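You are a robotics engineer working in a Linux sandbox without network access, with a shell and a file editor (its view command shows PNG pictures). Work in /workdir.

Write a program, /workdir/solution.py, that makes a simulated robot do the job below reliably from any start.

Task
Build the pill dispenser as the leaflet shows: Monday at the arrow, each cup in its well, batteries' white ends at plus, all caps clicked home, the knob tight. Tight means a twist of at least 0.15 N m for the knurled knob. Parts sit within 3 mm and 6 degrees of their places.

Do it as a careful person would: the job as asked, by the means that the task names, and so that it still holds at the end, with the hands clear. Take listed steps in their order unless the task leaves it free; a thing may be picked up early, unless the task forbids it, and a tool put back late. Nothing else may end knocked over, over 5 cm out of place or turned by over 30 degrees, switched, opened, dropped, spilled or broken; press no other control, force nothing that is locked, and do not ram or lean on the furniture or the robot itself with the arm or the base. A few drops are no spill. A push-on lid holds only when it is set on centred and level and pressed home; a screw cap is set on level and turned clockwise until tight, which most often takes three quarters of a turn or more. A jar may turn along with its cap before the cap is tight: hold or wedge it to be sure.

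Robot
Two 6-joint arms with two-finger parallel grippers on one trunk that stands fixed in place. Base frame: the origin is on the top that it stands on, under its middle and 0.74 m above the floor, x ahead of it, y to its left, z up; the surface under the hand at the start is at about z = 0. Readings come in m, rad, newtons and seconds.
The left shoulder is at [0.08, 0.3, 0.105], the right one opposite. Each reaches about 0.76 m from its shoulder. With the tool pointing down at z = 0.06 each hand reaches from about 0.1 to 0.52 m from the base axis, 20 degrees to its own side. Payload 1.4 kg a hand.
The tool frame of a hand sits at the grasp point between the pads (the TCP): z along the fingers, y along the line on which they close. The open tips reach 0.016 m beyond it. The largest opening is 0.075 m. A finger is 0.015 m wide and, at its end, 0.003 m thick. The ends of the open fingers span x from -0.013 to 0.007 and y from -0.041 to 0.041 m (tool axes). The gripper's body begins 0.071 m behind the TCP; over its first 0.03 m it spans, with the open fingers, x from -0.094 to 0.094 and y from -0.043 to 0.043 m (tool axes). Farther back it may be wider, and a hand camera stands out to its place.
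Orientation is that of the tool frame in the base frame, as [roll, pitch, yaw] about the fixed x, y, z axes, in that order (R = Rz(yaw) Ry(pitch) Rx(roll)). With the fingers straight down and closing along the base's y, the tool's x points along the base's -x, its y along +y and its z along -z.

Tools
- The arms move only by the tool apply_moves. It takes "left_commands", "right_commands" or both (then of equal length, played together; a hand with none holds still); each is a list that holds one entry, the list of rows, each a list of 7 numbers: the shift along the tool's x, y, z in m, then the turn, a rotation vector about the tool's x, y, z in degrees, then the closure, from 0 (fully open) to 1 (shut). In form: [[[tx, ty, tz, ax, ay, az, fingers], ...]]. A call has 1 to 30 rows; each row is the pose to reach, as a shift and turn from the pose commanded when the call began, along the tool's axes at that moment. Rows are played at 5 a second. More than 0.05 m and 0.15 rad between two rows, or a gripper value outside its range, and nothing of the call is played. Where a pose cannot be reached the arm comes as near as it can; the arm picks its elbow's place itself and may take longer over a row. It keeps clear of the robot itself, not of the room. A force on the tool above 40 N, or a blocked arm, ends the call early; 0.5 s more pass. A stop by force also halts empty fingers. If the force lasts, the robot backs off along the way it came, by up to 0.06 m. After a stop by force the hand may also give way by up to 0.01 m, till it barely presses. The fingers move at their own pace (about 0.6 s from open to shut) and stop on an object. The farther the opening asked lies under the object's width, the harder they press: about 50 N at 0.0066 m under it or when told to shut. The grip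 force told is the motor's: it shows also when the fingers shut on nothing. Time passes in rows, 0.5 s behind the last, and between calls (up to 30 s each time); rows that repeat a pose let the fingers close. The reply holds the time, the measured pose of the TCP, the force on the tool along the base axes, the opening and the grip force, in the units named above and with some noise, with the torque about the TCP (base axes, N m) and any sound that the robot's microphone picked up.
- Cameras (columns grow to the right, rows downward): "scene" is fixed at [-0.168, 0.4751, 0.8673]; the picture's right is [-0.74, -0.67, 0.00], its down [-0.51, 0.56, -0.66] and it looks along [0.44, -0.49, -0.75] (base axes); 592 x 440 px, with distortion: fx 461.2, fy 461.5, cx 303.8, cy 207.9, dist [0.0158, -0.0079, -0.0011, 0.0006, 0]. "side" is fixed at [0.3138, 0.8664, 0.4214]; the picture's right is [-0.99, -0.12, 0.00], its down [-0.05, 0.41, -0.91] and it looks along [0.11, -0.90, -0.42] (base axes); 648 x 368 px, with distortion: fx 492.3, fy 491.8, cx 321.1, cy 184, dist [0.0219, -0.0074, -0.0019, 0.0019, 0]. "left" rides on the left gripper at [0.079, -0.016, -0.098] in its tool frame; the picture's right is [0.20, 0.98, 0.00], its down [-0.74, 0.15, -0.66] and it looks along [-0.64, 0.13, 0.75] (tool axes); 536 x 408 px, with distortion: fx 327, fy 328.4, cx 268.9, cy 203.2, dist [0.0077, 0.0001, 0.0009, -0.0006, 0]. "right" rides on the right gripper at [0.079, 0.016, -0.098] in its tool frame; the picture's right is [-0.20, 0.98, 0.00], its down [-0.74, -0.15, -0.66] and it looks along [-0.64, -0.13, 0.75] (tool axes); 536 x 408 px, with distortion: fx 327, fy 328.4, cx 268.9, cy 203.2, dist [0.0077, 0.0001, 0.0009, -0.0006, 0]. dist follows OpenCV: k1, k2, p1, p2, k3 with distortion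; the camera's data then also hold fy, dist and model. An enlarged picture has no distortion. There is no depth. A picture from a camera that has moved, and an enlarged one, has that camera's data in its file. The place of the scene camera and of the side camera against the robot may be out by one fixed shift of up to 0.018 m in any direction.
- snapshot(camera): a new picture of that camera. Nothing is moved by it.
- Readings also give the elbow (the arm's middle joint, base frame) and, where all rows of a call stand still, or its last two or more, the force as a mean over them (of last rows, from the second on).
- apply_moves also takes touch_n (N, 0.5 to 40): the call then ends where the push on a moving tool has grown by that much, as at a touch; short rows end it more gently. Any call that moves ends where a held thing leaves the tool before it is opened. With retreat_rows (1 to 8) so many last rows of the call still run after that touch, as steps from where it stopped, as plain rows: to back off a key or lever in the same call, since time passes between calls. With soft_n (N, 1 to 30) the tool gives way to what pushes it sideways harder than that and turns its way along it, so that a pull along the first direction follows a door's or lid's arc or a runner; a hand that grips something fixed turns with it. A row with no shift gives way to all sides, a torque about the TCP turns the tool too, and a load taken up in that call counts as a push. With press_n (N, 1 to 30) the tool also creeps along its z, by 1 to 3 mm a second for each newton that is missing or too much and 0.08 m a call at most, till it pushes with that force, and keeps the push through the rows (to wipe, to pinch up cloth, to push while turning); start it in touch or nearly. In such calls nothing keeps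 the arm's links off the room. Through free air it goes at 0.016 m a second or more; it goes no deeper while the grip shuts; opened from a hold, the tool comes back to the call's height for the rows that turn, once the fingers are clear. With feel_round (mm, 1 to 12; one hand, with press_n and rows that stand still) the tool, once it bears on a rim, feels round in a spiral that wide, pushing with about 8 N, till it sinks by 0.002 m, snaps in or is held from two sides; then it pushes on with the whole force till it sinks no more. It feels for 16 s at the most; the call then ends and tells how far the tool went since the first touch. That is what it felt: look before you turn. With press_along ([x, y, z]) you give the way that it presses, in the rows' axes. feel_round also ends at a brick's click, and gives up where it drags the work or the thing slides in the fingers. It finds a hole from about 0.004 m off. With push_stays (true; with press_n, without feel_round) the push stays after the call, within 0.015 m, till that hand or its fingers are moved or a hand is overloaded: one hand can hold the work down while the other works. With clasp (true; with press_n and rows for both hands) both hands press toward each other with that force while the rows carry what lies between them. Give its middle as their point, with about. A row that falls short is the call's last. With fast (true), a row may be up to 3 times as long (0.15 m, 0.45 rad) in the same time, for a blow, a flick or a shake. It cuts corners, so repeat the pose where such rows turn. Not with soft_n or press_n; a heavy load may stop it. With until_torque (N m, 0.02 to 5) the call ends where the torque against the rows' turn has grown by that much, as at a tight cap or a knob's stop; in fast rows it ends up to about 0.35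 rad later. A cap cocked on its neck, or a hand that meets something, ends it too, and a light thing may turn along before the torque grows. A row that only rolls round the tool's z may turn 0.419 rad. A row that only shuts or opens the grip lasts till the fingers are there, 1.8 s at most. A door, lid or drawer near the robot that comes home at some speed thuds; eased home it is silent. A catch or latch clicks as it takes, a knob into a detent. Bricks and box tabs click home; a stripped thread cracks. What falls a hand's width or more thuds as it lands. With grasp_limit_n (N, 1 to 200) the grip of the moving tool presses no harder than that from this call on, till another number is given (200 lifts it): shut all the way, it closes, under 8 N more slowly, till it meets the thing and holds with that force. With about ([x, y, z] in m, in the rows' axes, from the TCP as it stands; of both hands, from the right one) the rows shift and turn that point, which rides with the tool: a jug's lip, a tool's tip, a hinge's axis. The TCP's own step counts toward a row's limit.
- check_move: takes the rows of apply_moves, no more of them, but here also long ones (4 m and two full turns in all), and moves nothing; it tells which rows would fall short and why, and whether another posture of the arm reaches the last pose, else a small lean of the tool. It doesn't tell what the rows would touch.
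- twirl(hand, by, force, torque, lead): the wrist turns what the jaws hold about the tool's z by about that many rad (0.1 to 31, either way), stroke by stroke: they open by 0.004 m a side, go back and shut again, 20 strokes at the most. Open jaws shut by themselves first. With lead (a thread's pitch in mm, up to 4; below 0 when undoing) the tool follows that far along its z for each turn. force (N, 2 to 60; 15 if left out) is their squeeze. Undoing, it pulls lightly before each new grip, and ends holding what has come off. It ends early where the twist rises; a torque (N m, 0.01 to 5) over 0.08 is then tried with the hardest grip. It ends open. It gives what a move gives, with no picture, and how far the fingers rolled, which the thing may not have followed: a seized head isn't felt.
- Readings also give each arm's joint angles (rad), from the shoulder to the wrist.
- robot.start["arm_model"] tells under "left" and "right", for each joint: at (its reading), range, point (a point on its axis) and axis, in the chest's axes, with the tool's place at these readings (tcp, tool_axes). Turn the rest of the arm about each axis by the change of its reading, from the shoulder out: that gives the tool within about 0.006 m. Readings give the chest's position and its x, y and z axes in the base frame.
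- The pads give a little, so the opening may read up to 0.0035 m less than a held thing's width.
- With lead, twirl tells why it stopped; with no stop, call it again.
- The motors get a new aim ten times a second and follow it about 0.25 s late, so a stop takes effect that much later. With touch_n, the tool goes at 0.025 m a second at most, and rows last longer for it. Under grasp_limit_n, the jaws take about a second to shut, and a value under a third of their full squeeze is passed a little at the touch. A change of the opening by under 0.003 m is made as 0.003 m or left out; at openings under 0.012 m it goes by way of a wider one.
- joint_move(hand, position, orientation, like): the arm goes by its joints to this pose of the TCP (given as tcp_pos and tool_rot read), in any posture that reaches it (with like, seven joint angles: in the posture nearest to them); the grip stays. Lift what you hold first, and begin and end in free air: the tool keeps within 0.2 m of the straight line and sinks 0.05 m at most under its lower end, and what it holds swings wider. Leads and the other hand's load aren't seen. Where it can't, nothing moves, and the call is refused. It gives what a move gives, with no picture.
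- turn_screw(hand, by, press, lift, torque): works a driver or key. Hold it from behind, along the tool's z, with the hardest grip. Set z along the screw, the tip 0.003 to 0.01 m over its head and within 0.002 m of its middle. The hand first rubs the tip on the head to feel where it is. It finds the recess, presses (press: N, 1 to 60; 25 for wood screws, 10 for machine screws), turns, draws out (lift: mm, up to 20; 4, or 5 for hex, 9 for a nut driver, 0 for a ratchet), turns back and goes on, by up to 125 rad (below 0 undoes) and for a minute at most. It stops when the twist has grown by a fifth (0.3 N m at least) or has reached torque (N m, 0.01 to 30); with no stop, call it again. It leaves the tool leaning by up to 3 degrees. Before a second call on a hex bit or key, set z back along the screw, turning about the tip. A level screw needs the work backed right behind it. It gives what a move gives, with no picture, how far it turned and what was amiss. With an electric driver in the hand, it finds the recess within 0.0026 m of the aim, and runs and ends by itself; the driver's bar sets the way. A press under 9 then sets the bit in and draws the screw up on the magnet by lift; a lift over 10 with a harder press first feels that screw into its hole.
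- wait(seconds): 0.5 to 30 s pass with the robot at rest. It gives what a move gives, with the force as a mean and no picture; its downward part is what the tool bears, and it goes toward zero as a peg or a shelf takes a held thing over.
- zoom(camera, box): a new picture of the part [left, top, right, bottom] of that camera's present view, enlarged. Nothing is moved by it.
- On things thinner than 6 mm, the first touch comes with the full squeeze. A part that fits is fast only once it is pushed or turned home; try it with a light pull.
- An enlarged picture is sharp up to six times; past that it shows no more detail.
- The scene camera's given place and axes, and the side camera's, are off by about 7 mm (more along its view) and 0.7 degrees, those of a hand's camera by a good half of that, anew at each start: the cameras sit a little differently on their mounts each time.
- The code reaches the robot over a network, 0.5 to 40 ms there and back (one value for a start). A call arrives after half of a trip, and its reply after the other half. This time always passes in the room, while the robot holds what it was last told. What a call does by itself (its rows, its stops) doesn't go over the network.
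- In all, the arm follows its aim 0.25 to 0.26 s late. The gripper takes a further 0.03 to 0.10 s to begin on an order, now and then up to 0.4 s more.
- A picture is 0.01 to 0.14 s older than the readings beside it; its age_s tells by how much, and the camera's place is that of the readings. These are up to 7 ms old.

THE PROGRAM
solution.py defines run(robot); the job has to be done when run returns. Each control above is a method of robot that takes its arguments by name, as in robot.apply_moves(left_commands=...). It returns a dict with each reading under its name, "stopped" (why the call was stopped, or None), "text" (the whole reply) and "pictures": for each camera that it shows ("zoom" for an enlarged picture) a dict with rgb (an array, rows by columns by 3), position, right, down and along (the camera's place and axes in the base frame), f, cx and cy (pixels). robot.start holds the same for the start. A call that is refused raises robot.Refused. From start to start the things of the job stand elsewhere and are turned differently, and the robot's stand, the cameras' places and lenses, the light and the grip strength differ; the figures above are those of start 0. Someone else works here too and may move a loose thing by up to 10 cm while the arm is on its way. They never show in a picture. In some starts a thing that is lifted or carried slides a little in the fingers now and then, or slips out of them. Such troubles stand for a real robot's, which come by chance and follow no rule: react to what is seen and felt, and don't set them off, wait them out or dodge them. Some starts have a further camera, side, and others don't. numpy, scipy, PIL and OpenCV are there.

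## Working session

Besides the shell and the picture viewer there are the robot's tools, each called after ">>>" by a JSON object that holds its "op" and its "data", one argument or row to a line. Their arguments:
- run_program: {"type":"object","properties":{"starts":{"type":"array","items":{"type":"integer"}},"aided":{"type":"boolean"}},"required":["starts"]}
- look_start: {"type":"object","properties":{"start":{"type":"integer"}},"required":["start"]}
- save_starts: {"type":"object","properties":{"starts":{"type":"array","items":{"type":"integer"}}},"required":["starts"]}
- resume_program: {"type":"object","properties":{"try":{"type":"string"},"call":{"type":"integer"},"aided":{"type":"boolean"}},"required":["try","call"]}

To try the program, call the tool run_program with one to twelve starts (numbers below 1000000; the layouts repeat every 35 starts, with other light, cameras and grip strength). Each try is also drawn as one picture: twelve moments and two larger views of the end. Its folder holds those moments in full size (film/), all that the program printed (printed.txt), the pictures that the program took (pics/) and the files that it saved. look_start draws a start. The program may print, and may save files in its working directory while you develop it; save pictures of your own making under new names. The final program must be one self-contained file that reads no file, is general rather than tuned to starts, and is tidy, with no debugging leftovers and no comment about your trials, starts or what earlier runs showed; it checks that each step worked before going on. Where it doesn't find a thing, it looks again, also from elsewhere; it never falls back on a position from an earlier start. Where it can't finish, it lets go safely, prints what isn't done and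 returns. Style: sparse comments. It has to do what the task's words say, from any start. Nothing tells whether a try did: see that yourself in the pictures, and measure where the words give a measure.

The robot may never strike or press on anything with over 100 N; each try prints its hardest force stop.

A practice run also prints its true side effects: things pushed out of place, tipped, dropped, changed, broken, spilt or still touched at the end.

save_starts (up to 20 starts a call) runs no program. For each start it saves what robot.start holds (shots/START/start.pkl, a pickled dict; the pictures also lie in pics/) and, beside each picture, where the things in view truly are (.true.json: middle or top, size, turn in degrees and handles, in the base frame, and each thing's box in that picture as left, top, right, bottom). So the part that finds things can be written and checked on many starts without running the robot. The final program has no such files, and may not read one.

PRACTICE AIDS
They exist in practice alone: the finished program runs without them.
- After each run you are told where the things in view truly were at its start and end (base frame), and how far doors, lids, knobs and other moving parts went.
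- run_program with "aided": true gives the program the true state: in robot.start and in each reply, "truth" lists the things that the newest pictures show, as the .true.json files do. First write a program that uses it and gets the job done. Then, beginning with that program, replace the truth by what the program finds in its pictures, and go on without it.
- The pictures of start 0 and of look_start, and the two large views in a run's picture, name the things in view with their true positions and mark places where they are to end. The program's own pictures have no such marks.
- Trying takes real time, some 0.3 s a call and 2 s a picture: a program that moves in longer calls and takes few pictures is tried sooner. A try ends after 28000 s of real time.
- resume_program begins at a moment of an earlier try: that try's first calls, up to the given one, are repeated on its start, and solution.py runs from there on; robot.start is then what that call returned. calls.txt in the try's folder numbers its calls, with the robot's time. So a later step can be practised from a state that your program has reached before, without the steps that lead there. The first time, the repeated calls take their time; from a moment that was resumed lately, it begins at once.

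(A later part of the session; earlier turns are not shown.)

```bash
cd /workdir; wc -l src/*.py dev/*.py; cat src/10_geom.py src/30_parts.py
```

```text
   121 src/10_geom.py
   151 src/20_solids.py
   167 src/30_parts.py
   247 src/40_vision.py
   239 src/50_arm.py
   324 src/60_plan.py
   147 src/70_watch.py
   181 src/75_search.py
   247 src/80_job.py
    49 dev/ba0.py
   114 dev/base0.py
    16 dev/basemodel.py
    15 dev/benches.py
     1 dev/cfg.py
    31 dev/e1.py
    35 dev/e2.py
    41 dev/e3.py
    21 dev/e4.py
    62 dev/fake.py
    65 dev/hooks.py
    31 dev/k0.py
     9 dev/lay.py
    92 dev/lib.py
    17 dev/map.py
    14 dev/mont.py
     8 dev/names.py
     2 dev/pack.py
    19 dev/plan_test.py
    14 dev/rec.py
     4 dev/sub.py
    15 dev/t.py
    34 dev/t1.py
    42 dev/t10.py
    11 dev/t11.py
    14 dev/t12.py
    32 dev/t13.py
    26 dev/t14.py
    19 dev/t15.py
     7 dev/t2.py
    21 dev/t3.py
    25 dev/t4.py
    17 dev/t5.py
     4 dev/t6.py
    47 dev/t7.py
     8 dev/t8.py
    29 dev/t9.py
    44 dev/trace.py
    18 dev/truthmap.py
    25 dev/util.py
    16 dev/vdata.py
    17 dev/x1.py
     9 dev/x10.py
    23 dev/x11.py
    10 dev/x12.py
     9 dev/x13.py
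   114 dev/x2.py
    32 dev/x3.py
    25 dev/x4.py
    20 dev/x5.py
    18 dev/x6.py
    24 dev/x7.py
    21 dev/x8.py
    31 dev/x9.py
  3291 total
"""Builds the weekly pill dispenser in the order of its leaflet.

Every part has a small solid model. The hand cameras fit these models to the edges in their pictures, so that a held
part is steered against its seat as one camera sees both, whatever the error of the arm's own readings.
"""
import copy
import itertools
import re
from functools import partial

import cv2
import numpy as np
from scipy.optimize import least_squares, linear_sum_assignment
from scipy.sparse.csgraph import shortest_path
from scipy.spatial import ConvexHull
from scipy.spatial.transform import Rotation

MM, DEG = 0.001, np.pi / 180
EYE = np.eye(3)
UP = np.array([0.0, 0.0, 1.0])


class Trouble(Exception):
    """A step did not go as meant."""


class NoWay(Trouble):
    """The arm can't get there."""


class Lost(Trouble):
    """A part is not where it was."""

    def __init__(self, part):
        super().__init__(f'the {part.name} is not where it was')
        self.part = part


# ---------------------------------------------------------------- geometry (on single poses or stacks of them)

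def about_axis(axis, angle):
    R, i, j = np.zeros(np.shape(angle) + (3, 3)), (axis + 1) % 3, (axis + 2) % 3
    R[..., axis, axis] = 1
    R[..., i, i] = R[..., j, j] = np.cos(angle)
    R[..., j, i], R[..., i, j] = np.sin(angle), -np.sin(angle)
    return R


rx, ry, rz = (partial(about_axis, axis) for axis in range(3))


def vector(*parts):
    return np.stack(np.broadcast_arrays(*parts), -1).astype(float)


def frame(R=EYE, p=(0, 0, 0)):
    T = np.zeros(np.broadcast_shapes(np.shape(R)[:-2], np.shape(p)[:-1]) + (4, 4))
    T[..., :3, :3], T[..., :3, 3], T[..., 3, 3] = R, p, 1
    return T


def shift(x=0.0, y=0.0, z=0.0):
    return frame(EYE, vector(x, y, z))


def flat(x, y, yaw=0.0, z=0.0):
    return frame(rz(yaw), vector(x, y, z))


def inv(T):
    R = T[..., :3, :3].swapaxes(-1, -2)
    return frame(R, -(R @ T[..., :3, 3:])[..., 0])


def apply(T, points):
    stacked = T.ndim > 2 and np.ndim(points) > 1
    return points @ T[..., :3, :3].swapaxes(-1, -2) + (T[..., None, :3, 3] if stacked else T[..., :3, 3])


def norm(v):
    return np.sqrt(np.square(v).sum(-1))


def unit(v):
    return v / np.maximum(norm(v), 1e-12)[..., None]


def wrap(angle, period=2 * np.pi):
    return (angle + period / 2) % period - period / 2


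def yaw_of(T):
    return np.arctan2(T[..., 1, 0] - T[..., 0, 1], T[..., 0, 0] + T[..., 1, 1])


def lean_of(T):
    return np.arccos(np.clip(T[..., 2, 2], -1, 1))


def levelled(T, z=0.0):
    return flat(T[0, 3], T[1, 3], yaw_of(T), z)


def nudged(T, step):
    """T after a shift step[:3] and a turn step[3:] about its origin, both in the outer axes."""
    return frame(Rotation.from_rotvec(step[..., 3:]).as_matrix() @ T[..., :3, :3], T[..., :3, 3] + step[..., :3])


def between(A, B):
    """The step that nudges A onto B."""
    turn = Rotation.from_matrix(B[..., :3, :3] @ A[..., :3, :3].swapaxes(-1, -2)).as_rotvec()
    return np.concatenate([B[..., :3, 3] - A[..., :3, 3], turn], -1)


def leeway(T, pivot, mm, degrees):
    """The covariance of a pose T that may shift along, and turn about, the axes of `pivot` by so much."""
    R, lever = pivot[:3, :3], np.cross(EYE, pivot[:3, 3] - T[:3, 3])
    modes = np.block([[R, lever @ R], [0 * R, R]]) * np.r_[np.multiply(mm, MM), np.multiply(degrees, DEG)]
    return modes @ modes.T


# ---------------------------------------------------------------- the parts (mm, from the middle of each one's foot)

WOOD, WHITE, GREY, DARK, BLACK = (170, 115, 62), (235, 232, 222), (78, 78, 80), (50, 46, 44), (0, 0, 0)
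RED, GREEN, BLUE, ORANGE = (220, 45, 38), (52, 110, 64), (40, 92, 113), (214, 89, 12)
SILVER, STEEL, STONE, PILLS = (205, 205, 200), (118, 110, 100), (145, 140, 133), (215, 200, 185)
DAYS = {'Monday': (225, 56, 38), 'Tuesday': (228, 133, 35), 'Wednesday': (205, 168, 22), 'Thursday': (75, 180, 65),
        'Friday': (45, 156, 144), 'Saturday': (40, 68, 150), 'Sunday': (150, 70, 163)}
WELLS = {day: rz(2 * np.pi * k / 7)[:2, 0] * -56.1 for k, day in enumerate(DAYS)}
DECK = 28
STAND = 12 * MM


def base_model():
    top = lambda height: (DECK, DECK + height)
    solids = [disc(92, (0, DECK), WHITE, fillet=3, edges='s'),
              box((-172, 0), (-77.8, 77.8), (0, DECK), WHITE, fillet=3, edges='s'),
              box((-161, -111), (9.6, 62.4), top(2.1), DARK, edges='sf'),
              box((-165.4, -148.6), (-64.9, -15.1), top(0.2), (180, 188, 140)),
              Solid(top(0.2), RED, [(-106.5, -9), (-117.9, 1.7), (-117.9, -19.7)]),
              box((-125.7, -117.9), (-12.7, -5.3), top(0.2), RED),
              disc(10.3, top(6.1), GREY, at=(-122, -50), edges='sf'),
              disc(2.7, top(12.9), WHITE, at=(-122, -50), fillet=2, edges='s'),
              disc(19.9, top(1.4), (120, 118, 115), edges='sf'),
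              block((0, 0), (13.8, 13.8), top(19.2), GREY, edges='sf'),
              disc(4, (DECK, 85), (205, 195, 175), edges=''),
              disc(4, (85, 99.5), GREY, fillet=1, edges='s')]
    solids += [block((-136, y), (50, 2.5), top(14.5), GREY, edges='sf') for y in (8.4, 63.6)]
    solids += [block((-95.1, y), (11.7, 5.7), top(7.1), GREY, edges='sf') for y in (-13.8, 13.8)]
    solids += [block((x, y), (2.8, 5.5), top(9.1), (110, 105, 102), edges='s')
               for x in (-159.6, -141.4, -130.6, -112.4) for y in (17, 55)]
    return solids


def wheel_model():
    solids = [disc(80, (0, 4.2), WHITE, edges='s'), disc(15.2, (4.2, 30), WHITE, edges='s'),
              block((0, 0), (14.8, 14.8), (29.9, 30.05), DARK, edges='sf')]
    return solids + [disc(18.7, (4.2, 13.2), DAYS[day], bore=16.6, at=at, edges='sf') for day, at in WELLS.items()]


def window_and_tab():
    solids = [box((-99.5, -86.5), (-9.5, 9.5), (0, 6.2), RED, edges='sf')]
    for s in (-19.65, 19.65):
        solids += [block((-55.8, s), (41.6, 2.3), (44.5, 48.3), WHITE, edges='s'),
                   block((-55.8 + s, 0), (2.3, 37), (44.5, 48.3), WHITE, edges='s')]
    return solids


def cover_model():
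    return [disc(87, (41.3, 44.8), SILVER, bore=85.3, fillet=0.6, edges='sf'),
            disc(87, (0, 3.7), SILVER, bore=85.3, fillet=0.6, edges='sf'),
            disc(14.7, (42, 58), WHITE, fillet=0.4, edges='sc'), disc(4.7, (57.9, 58.05), (120, 110, 100), edges='sf'),
            disc(86.5, (0, 44.5), None, edges=''), *window_and_tab()]


def finger_model(gap):
    """The faces of the fingers that the hand's camera sees, in the tool frame."""
    solids, inner = [], gap / MM / 2
    back = ry(-2.6 * DEG) @ np.array([[0, 0, 1], [1, 0, 0], [0, 1, 0]])
    for s in (1, -1):
        solids.append(Solid(sorted((-s * inner, -s * (inner + 1))), BLACK, [(5.1, 16), (-5, 16), (-35.4, -25), (7.3, -25)],
                            R=rx(np.pi / 2), edges='sf'))
        for (z0, t0), (z1, t1) in (((0, 3.2), (-27.7, 7.2)), ((-27.7, 7.2), (-56, 17.7))):
            outline = [(s * inner, z0), (s * inner, z1), (s * (inner + t1), z1), (s * (inner + t0), z0)][::s]
            solids.append(Solid((-1, 0), BLACK, outline, at=(5.1, 0, 16), R=back, edges='sf'))
    return solids


LEAFLET = [Solid((-213.4, 213.4), WHITE, [(0, 2.7), (190, 0), (156, 264)], R=rx(np.pi / 2), edges='sf')]
BENCH = LEAFLET + [box((205, 400), (-900, 1500), (0, 900), None), box((-520, 400), (-900, -550), (0, 900), None),
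                   box((-180, 0), (503, 660), (0, 45), None), disc(58, (0, 40), None, at=(-270, 575)),
                   box((-350, 0), (645, 1500), (0, 70), None), box((-10, 400), (645, 1500), (0, 300), None)]
POLE = [disc(62, (0, 70), None, at=(-10, 0)), disc(32, (0, 900), None, at=(-10, 0))]
FEET = [solid for y in (-300, 300) for solid in (block((60, y), (76, 204), (0, 4), None),
                                                 disc(48, (0, 145), None, at=(60, y)))]
MOUNTINGS = POLE + FEET
# Where the robot's own guard against touching itself may begin to hold the arms back
BERTH = [solid for y in (-300, 300) for solid in (block((60, y), (116, 244), (0, 34), None),
                                                  disc(70, (0, 168), None, at=(60, y)))]


class Part:
    """A thing of the job, with how it is gripped and where it belongs.

    width, tip, squeeze: the grip's width, the fingertips' height on the part and the grip's force.
    length: how long the sides are on which it is gripped.
    ways: the number of yaws that the grip may have (0: any); turns: the same for the part in its seat.
    seat: its place on its host; entry: how far above that it first meets the host;
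    proud: how far above it the part may come to rest before it is pushed or screwed home.
    patch: the colour, radius and middle of a round patch by which it is spotted; mottle: how uneven that colour is.
    """

    def __init__(self, name, solids, patch, width=0.0, tip=0.0, squeeze=25.0, ways=0, turns=0, host=None, seat=(0, 0, 0),
                 entry=0.0, proud=0.0, snaps=False, mottle=None, length=None):
        self.name, self.solids, self.host, self.snaps, self.mottle = name, solids, host, snaps, mottle
        self.patch = patch[0], patch[1] * MM, np.multiply(patch[2], MM)
        self.width, self.tip, self.squeeze, self.ways, self.turns = width * MM, tip * MM, squeeze, ways, turns
        self.length = (length or width) * MM
        self.seat, self.entry, self.proud = shift(*np.multiply(seat, MM)), entry * MM, proud * MM
        self.corners = np.concatenate([apply(solid.T, solid.corners) for solid in solids])
        self.radius, self.height = norm(self.corners[:, :2]).max(), self.corners[:, 2].max()
        self.balls = self.filling()
        self.place = None  # its pose on the table, or on its host once it is home
        self.home = False
        self.carrier = None  # the stand that it lies on

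    @property
    def pose(self):
        if self.carrier:
            return None if self.carrier.place is None else self.carrier.place @ shift(z=STAND)
        if self.home:
            return None if self.host.pose is None else self.host.pose @ self.place
        return self.place

    def on(self, *parts):
        """Whether it is one of these, or built onto one."""
        return self in parts or self.carrier in parts or self.home and self.host.on(*parts)

    def filling(self):
        """Balls (x, y, z, radius) that fill the part, for keeping it clear of things."""
        sides = ConvexHull(self.corners[:, :2]).equations
        r = min(max(self.height / 2, 5 * MM), 14 * MM)
        a = np.arange(-8, 9) * 1.3 * r
        balls = vector(*np.meshgrid(a, a, np.unique([r, max(self.height - r, r)])), r).reshape(-1, 4)
        return balls[(balls[:, :2] @ sides[:, :2].T + sides[:, 2]).max(1) < -0.3 * r]

    def hull(self, T, margin):
        return apply(T, np.concatenate([self.corners + step for step in np.r_[EYE, -EYE] * margin]))


def washer_stand():
    solids = [block((0, 0), (40.6, 40.6), (0, 3.7), DARK, edges='sf'), disc(7.5, (3.7, 12), DARK, edges='')]
    return Part('washer stand', solids, (DARK, 23, (0, 0, 4)), turns=4)


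def leaflet_steps():
    """The base and the parts in the leaflet's order."""
    base = Part('base', base_model(), (WHITE, 100, (-30, 0, DECK)), turns=1)
    lying = dict(R=rx(np.pi / 2), at=(0, 0, 7), fillet=0.4, edges='sf')
    cell = [disc(7, (-25, 8.7), BLUE, **lying), disc(7, (8.7, 23.8), WHITE, **lying)]
    lens = [disc(14.5, (0, 14), ORANGE, edges='sf'), Dome((14, 24.5), ORANGE, radius=14.3)]
    hatch = [block((0, 0), (56.4, 64), (0, 20.5), STONE, fillet=0.3, edges='sfc')]
    parts = [Part('battery', cell, (BLUE, 12, (0, 8, 8)), 14, 2, 30, ways=2, turns=1, host=base, seat=(x, 36, DECK + 2.1),
                  entry=12.4, proud=5, snaps=True, mottle=0.3, length=49) for x in (-121.5, -150.5)]
    wheel = Part('cup wheel', wheel_model(), (WHITE, 80, (0, 0, 6)), 30.4, 12, 30, turns=1, host=base,
                 seat=(0, 0, DECK + 1.4), entry=17.8)
    parts += [Part('alarm lens', lens, (ORANGE, 16, (0, 0, 12)), 29, 3.5, host=base, seat=(-122, -50, DECK), entry=7,
                   proud=1, snaps=True, mottle=0.24),
              Part('battery hatch', hatch, (STONE, 36, (0, 0, 14)), 56.4, 6, ways=2, turns=2, host=base,
                   seat=(-136, 36, DECK), entry=16, proud=3, snaps=True, length=64), wheel]
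    for day in ('Wednesday', 'Tuesday', 'Monday', 'Sunday', 'Saturday', 'Friday', 'Thursday'):
        cup = [disc(15, (23, 32), DAYS[day], fillet=0.7, edges='sf'), disc(15, (0, 23), PILLS, fillet=1.5, edges='sf')]
        parts.append(Part(day + ' cup', cup, (DAYS[day], 16, (0, 0, 29)), 30, 16, 14, host=wheel, seat=(*WELLS[day], 4.2),
                          entry=9, mottle=0.11 if day == 'Wednesday' else 0.38))
    cover = Part('cover', cover_model(), (WHITE, 16, (0, 0, 54)), 29.4, 46.5, 35, turns=1, host=base, seat=(0, 0, DECK),
                 entry=29.5)
    lid = [block((0, 0), (42, 42), (6, 8.8), GREEN, fillet=0.4, edges='sc'), block((0, 0), (36, 36), (0, 6), GREEN, edges=''),
           block((0, 0), (13.4, 13.4), (8.8, 23), GREEN, fillet=1, edges='s')]
    parts += [cover,
              Part('washer', [disc(13, (0, 2), STEEL, bore=4.5, edges='sf')], (STEEL, 13, (0, 0, 2)), 26, -3, 14, host=base,
                   seat=(0, 0, DECK + 58), entry=13.5, proud=3),
              Part('knob', [disc(16.3, (0, 19.5), GREEN, fillet=1, edges='sf')], (GREEN, 18, (0, 0, 12)), 34, 5, host=base,
                   seat=(0, 0, DECK + 60), entry=11.5, proud=7, mottle=0.28),
              Part('window lid', lid, (GREEN, 24, (0, 0, 10)), 13.4, 11, 30, ways=4, turns=4, host=cover,
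                   seat=(-55.8, 0, 42.3), entry=6, proud=3, snaps=True, mottle=0.2)]
    return base, parts
```

```bash
cd /workdir; cat src/50_arm.py
```

```text
# ---------------------------------------------------------------- the arms

FLIP = np.diag([-1.0, 1.0, -1.0])
WRIST = np.array([0.044, 0.0, 0.1663])
LOW = np.array([-2.583, -1.535, 0.58, -1.535, 0.6, -2.059])
HIGH = np.array([3.019, 2.059, 3.0, 1.535, 2.55, 2.059])
UPPER, FORE, FORE_UP, LINK = 0.264, np.hypot(0.245, 0.06), np.arctan2(0.06, 0.245), 0.074
OPEN = 0.075
STIFFNESS = np.array([80, 80, 80, 10, 10, 10])  # of the joints, in N m per rad

# Joint offsets, the sag of two wrist joints, a shift of the whole arm and a last tweak of the camera's mount
USUAL = np.r_[np.zeros(6), -5.2 * DEG, -10 * DEG, np.zeros(9)]
SPREAD = np.r_[np.array([0.8, 0.6, 0.6, 3.5, 3, 2, 1.2, 2.5]) * DEG, [25 * MM] * 3, [0.4 * MM] * 3, [0.35 * DEG] * 3]

# Balls (x, y, z, radius) round one finger, y from its pad, and round the rest of the hand
FINGER = np.array([(1, 2, 12, 5), (-4, 2, 8, 5), (2, 2.5, 4, 6), (-10, 2.5, -2, 7), (1, 3, -8, 8), (-21, 4, -15, 9),
                   (0, 6, -26, 11), (-35, 7, -28, 13), (-58, 9, -42, 16), (-85, 9, -51, 16), (-28, 9, -48, 16),
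                   (0, 9, -48, 16)]) * MM
PALM = np.array([(x, y, -72, 26) for x in (-80, -44, -6) for y in (-26, 26)]
                + [(-44, 0, -105, 42), (-44, 0, -145, 46), (84, -14, -108, 31), (35, -7, -112, 24)]) * MM
BULK = np.r_[7:12, 19:24 + len(PALM)]  # those of a hand's balls that have no business near the table
FINGER_HULL = np.array([(x, y, z) for xs, ys, z in (((-7, 5), (-0.5, 4), 17), ((-31, 9), (-0.5, 10), -20),
                                                    ((-100, 14), (-0.5, 24), -55)) for x in xs for y in ys]) * MM


def tool(p, yaw=0.0, tilt=0.0):
    """The tool at p, pointing down but for a tilt toward the heading `yaw`."""
    return frame(rz(yaw) @ ry(-np.asarray(tilt, float)) @ FLIP, p)


def skeleton(side, q):
    """The places of the shoulder, the elbow, the forearm's two ends and the wrist, and the tool's pose."""
    q = np.moveaxis(q, -1, 0)
    slope, pitch = q[1] + q[2] - np.pi / 2, q[1] + q[2] + q[3] - np.pi
    r = np.cumsum(vector(0.02, UPPER * np.sin(q[1]), 0.06 * np.sin(slope), 0.245 * np.cos(slope), -LINK * np.sin(pitch)), -1)
    z = np.cumsum(vector(0.105, UPPER * np.cos(q[1]), 0.06 * np.cos(slope), -0.245 * np.sin(slope), -LINK * np.cos(pitch)), -1)
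    heading = -side * q[0]
    joints = vector(0.06 + r * np.cos(heading)[..., None], 0.3 * side + r * np.sin(heading)[..., None], z)
    R = rz(heading) @ ry(pitch) @ rx(side * (q[4] - np.pi / 2)) @ rz(side * q[5]) @ FLIP
    return joints, frame(R, joints[..., 4, :] + R @ WRIST)


def solve(side, T):
    """The joint angles for a pose of the tool; nan where it is too far."""
    x, y, z = np.moveaxis(apply(T, -WRIST) - [0.06, 0.3 * side, 0.105], -1, 0)
    heading = np.arctan2(y, x)
    M = rz(-heading) @ T[..., :3, :3] @ FLIP
    pitch, lean = np.arctan2(M[..., 0, 2], M[..., 2, 2]), -np.arcsin(np.clip(M[..., 1, 2], -1, 1))
    r, z = np.hypot(x, y) - 0.02 + LINK * np.sin(pitch), z + LINK * np.cos(pitch)
    with np.errstate(invalid='ignore'):
        bend = np.arccos((r * r + z * z - UPPER ** 2 - FORE ** 2) / (2 * UPPER * FORE))
    shoulder = np.arctan2(r, z) - np.arctan2(FORE * np.sin(bend), UPPER + FORE * np.cos(bend))
    return vector(-side * heading, shoulder, bend + FORE_UP, pitch + np.pi - shoulder - bend - FORE_UP,
                  np.pi / 2 + side * lean, side * np.arctan2(M[..., 1, 0], M[..., 1, 1]))


class Arm:
    """One arm with its camera. Joint angles are always as read; poses are true ones, as far as `bias` knows them."""

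    def __init__(self, robot, hand):
        self.robot, self.hand, self.side = robot, hand, 1 if hand == 'left' else -1
        self.foot = np.array([0.06, 0.3 * self.side, 0.0])
        self.bias, self.closure = USUAL.copy(), 0.0
        self.load = self.grip = self.choice = None
        self.finger_views, self.clicks, self.stopped, self.cut_short = [], 0, False, False
        self.shunned = []  # (pose of the tool, cost) where it was refused or had no luck
        self.lag = np.array([[3, 9, 7, 5, 3, 4], [2, 7, 7, 6, 2, 2]]) * 0.001
        self.take(robot.start)
        self.command = self.reading
        self.lens = robot.start['pictures'].get(hand) or robot.snapshot(camera=hand)['pictures'][hand]
        self.nominal_mount = self.finger_mount = inv(self.reading) @ camera_of(self.lens)
        self.bias[8:11] -= self.drift(self.bias)

    def take(self, reply):
        R = Rotation.from_euler('xyz', reply[self.hand + '_tool_rot']).as_matrix()
        self.reading = frame(R, reply[self.hand + '_tcp_pos'])
        self.q, self.gap = solve(self.side, self.reading), reply[self.hand + '_finger_gap']

    def bend(self, q, bias):
        """By how much the true joint angles differ from those read."""
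        joints, T = skeleton(self.side, q)
        heading, pitch = -self.side * q[..., 0], q[..., 1:4].sum(-1) - np.pi
        weight = apply(T, np.array([-0.03, 0, -0.11]))
        axes = rz(heading)[..., 1], self.side * (rz(heading) @ ry(pitch))[..., 0]
        levers = weight + 0.44 * joints[..., 4, :] - 1.44 * joints[..., 3, :], weight - joints[..., 4, :]
        sag = [np.cross(axis, lever)[..., 2] for axis, lever in zip(axes, levers)]
        return bias[:6] + vector(0, 0, 0, bias[6] * sag[0], bias[7] * sag[1], 0)

    def pose_at(self, q, bias=None):
        bias = self.bias if bias is None else bias
        return shift(*bias[8:11]) @ skeleton(self.side, q + self.bend(q, bias))[1]

    def drift(self, bias):
        """The error of the TCP's reading straight ahead of the arm, where it is known to be small."""
        ahead = tool(self.foot + [0.336, 0, 0.12])
        return (self.pose_at(solve(self.side, ahead), bias) - ahead)[:3, 3]

    def joints_for(self, T):
        q = solve(self.side, shift(*-self.bias[8:11]) @ T)
        return q - self.bend(q - self.bias[:6], self.bias)

    def room(self, q):
        """How far the joints are from their ends."""
        both = np.stack([q, q + self.bias[:6]])
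        return np.nan_to_num(np.minimum(both - LOW, HIGH - both).min((0, -1)), nan=-1)

    def reluctance(self, T):
        """The cost of coming back to about where it went wrong before."""
        return sum(np.where((norm((T - bad)[..., :3, 3]) < 0.015) & (norm(norm((T - bad)[..., :3, :3])) < 0.3), cost, 0)
                   for bad, cost in self.shunned)

    def heading(self, p):
        return np.arctan2(p[..., 1] - self.foot[1], p[..., 0] - self.foot[0])

    @property
    def pose(self):
        return self.pose_at(self.q)

    def mount(self, bias=None):
        return nudged(np.eye(4), (self.bias if bias is None else bias)[11:]) @ self.finger_mount

    def find_fingers(self, picture):
        """Learns where the camera sits on the hand from the open fingers in its pictures."""
        self.finger_views.append(View(picture, self.nominal_mount))
        fingers, doubt = finger_model(self.gap), leeway(np.eye(4), self.nominal_mount, [3] * 3, [0.3] * 3)
        fit = Fit(self.finger_views, fingers, np.eye(4), doubt, reach=24)
        fit = Fit(self.finger_views, fingers, np.eye(4), doubt, reach=8, start=fit.T)
        self.finger_mount = inv(fit.T) @ self.nominal_mount

    def balls(self, q, gap, load=None):
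        """Centres and radii of balls round the fingers, the rest of the hand, the arm and the load's balls."""
        joints, T = skeleton(self.side, q + self.bend(q, self.bias))
        finger = FINGER + [0, gap / 2, 0, 0]
        hand = np.concatenate([finger, finger * [1, -1, 1, 1], PALM * [1, self.side, 1, 1]] + ([] if load is None else [load]))
        steps = np.array([0.4, 0.7, 1, 2, 2.25, 2.5, 2.75, 3, 4])
        links = np.maximum(1 - abs(steps[:, None] - np.arange(5)), 0) @ joints
        radii = np.array([42, 42, 56, 50, 42, 40, 42, 52, 56]) * MM
        return np.concatenate([apply(T, hand[:, :3]), links], -2) + self.bias[8:11], np.r_[hand[:, 3], radii]

    def commands(self, path, closure):
        steps = between(np.eye(4), inv(self.command) @ skeleton(self.side, path)[1]) * np.repeat([1, 1 / DEG], 3)
        return {self.hand + '_commands': [np.c_[steps, np.full(len(steps), closure)].tolist()]}

    def refusals(self, path, gap=None):
        """The numbers of the rows, of 30 at most, that the robot would not reach."""
        reply = self.robot.check_move(**self.commands(path, self.closure if gap is None else 1 - gap / OPEN))
        listed = re.search(r'fall short: row ([\d, ]+)', reply['text'])
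        return [int(row) - 1 for row in re.findall(r'\d+', listed[1])] if listed else []

    def play(self, path, gap=None, **options):
        """Runs through rows of joint angles, up to the last that is in reach."""
        if gap is not None:
            self.closure = float(np.clip(1 - gap / OPEN, 0, 1))
        for batch in np.split(np.asarray(path), range(30, len(path), 30)):
            refused = self.refusals(batch) if abs(batch - self.aim).max() > 1e-6 else []
            count = max(set(range(-1, len(batch))) - set(refused)) + 1
            whole, batch = count == len(batch), batch[:count] if count else self.aim[None]
            reply = self.robot.apply_moves(**self.commands(batch, self.closure), **options)
            self.take(reply)
            self.clicks += any(sound in reply['text'].partition('heard')[2] for sound in ('snap', 'click'))
            self.stopped, self.cut_short = bool(reply['stopped']), bool(reply['stopped']) or not whole
            self.command = self.reading if self.stopped else skeleton(self.side, batch[-1])[1]
            if self.load and self.gap < self.load.width - 6 * MM:
                part, self.load = self.load, None
                part.place = levelled(self.pose @ self.grip)
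                raise Lost(part)
            if self.cut_short:
                break

    @property
    def aim(self):
        return solve(self.side, self.command)

    def rows_to(self, goal, start=None, step=0.042):
        """Rows along a straight line in joint space, none longer than a row may be."""
        start = self.aim if start is None else start
        fine = skeleton(self.side, np.linspace(start, goal, 25))[1]
        moves = between(fine[:-1], fine[1:])
        count = int(24 * max(norm(moves[:, :3]).max() / step, norm(moves[:, 3:]).max() / 0.135)) + 1
        return np.linspace(start, goal, count + 1)[1:]

    def follow(self, poses, free=False, force=0.0, **options):
        """Runs through true poses, each joint's aim led by as much as its friction makes it trail."""
        path = self.joints_for(np.asarray(poses))
        if not (path[:, 2] > FORE_UP + 0.1).all():
            raise NoWay('out of reach')
        way = np.clip(np.diff(path, axis=0, prepend=[self.q]) / 0.001, -1, 1)
        which = (way > 0).astype(int), np.arange(6)
        aims = path + way * self.lag[which] + self.give(path, force)
        self.play(np.concatenate([self.rows_to(aim, before) for aim, before in zip(aims, [self.aim, *aims])]), **options)
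        if free and not self.cut_short:
            last = which[0][-1], which[1]
            self.lag[last] = np.clip(self.lag[last] + 0.5 * way[-1] * (path[-1] - self.q), -0.003, 0.018)

    def glide(self, T, step=0.015, **options):
        """Moves the tool straight to T; returns by how much the pads are short of it."""
        move = between(self.pose, T)
        count = int(max(norm(move[:3]) / step, norm(move[3:]) / 0.1)) + 1
        self.follow(nudged(self.pose, np.arange(1, count + 1)[:, None] / count * move), **options)
        return apply(T, PINCH) - apply(self.pose, PINCH)

    def give(self, q, force):
        """How far the soft joints must be aimed past q for the pads to push straight down with that force."""
        height = lambda q: apply(skeleton(self.side, q)[1], PINCH)[..., 2]
        return -force * (height(q[..., None, :] + 1e-4 * np.eye(6)) - height(q)[..., None]) / 1e-4 / STIFFNESS

    def push(self, force):
        """Presses straight down from where the tool is, and eases off again."""
        start, give = self.q, self.give(self.q, force)
        give += np.clip(give / 0.01, -1, 1) * self.lag.mean(0)
        self.play(start + give * np.minimum(np.linspace(0.2, 1.3, 7), 1)[:, None])
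        self.play(np.linspace(self.aim, self.q, 4)[1:])

    def set_gap(self, gap, **options):
        self.play([self.aim], gap, **options)

    def view(self, points=None):
        """A picture from the hand's camera, enlarged to just hold these points."""
        size = np.array(self.lens['rgb'].shape[1::-1])
        low, high = np.zeros(2), size
        if points is not None:
            pixels = np.clip(Camera(self.lens, self.pose @ self.mount()).pixel(points), 0, size)
            span = size * np.clip((np.ptp(pixels, axis=0) / size).max(), 0.25, 1)
            low = np.clip((pixels.min(0) + pixels.max(0) - span) / 2, 0, size - span)
            high = low + span
        corners = np.r_[low, high].round().astype(int).tolist()
        return self.view_of(self.robot.zoom(camera=self.hand, box=corners)['pictures']['zoom'])

    def view_of(self, picture):
        self.reading = camera_of(picture) @ inv(self.nominal_mount)
        self.q = solve(self.side, self.reading)
        view = View(picture, self.pose @ self.mount())
        view.q, view.hand = self.q, self.pose
        for s, part in itertools.product((-1, 1), (np.s_[:8], np.s_[4:])):
            view.hide(apply(self.pose, (FINGER_HULL[part] + [0, self.gap / 2, 0]) * [1, s, 1]), 1.2 * MM)
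        view.hide(apply(self.pose, np.array(list(itertools.product((-95, 8), (-70, 70), (-54, -75)))) * MM), 1.2 * MM)
        return view
```

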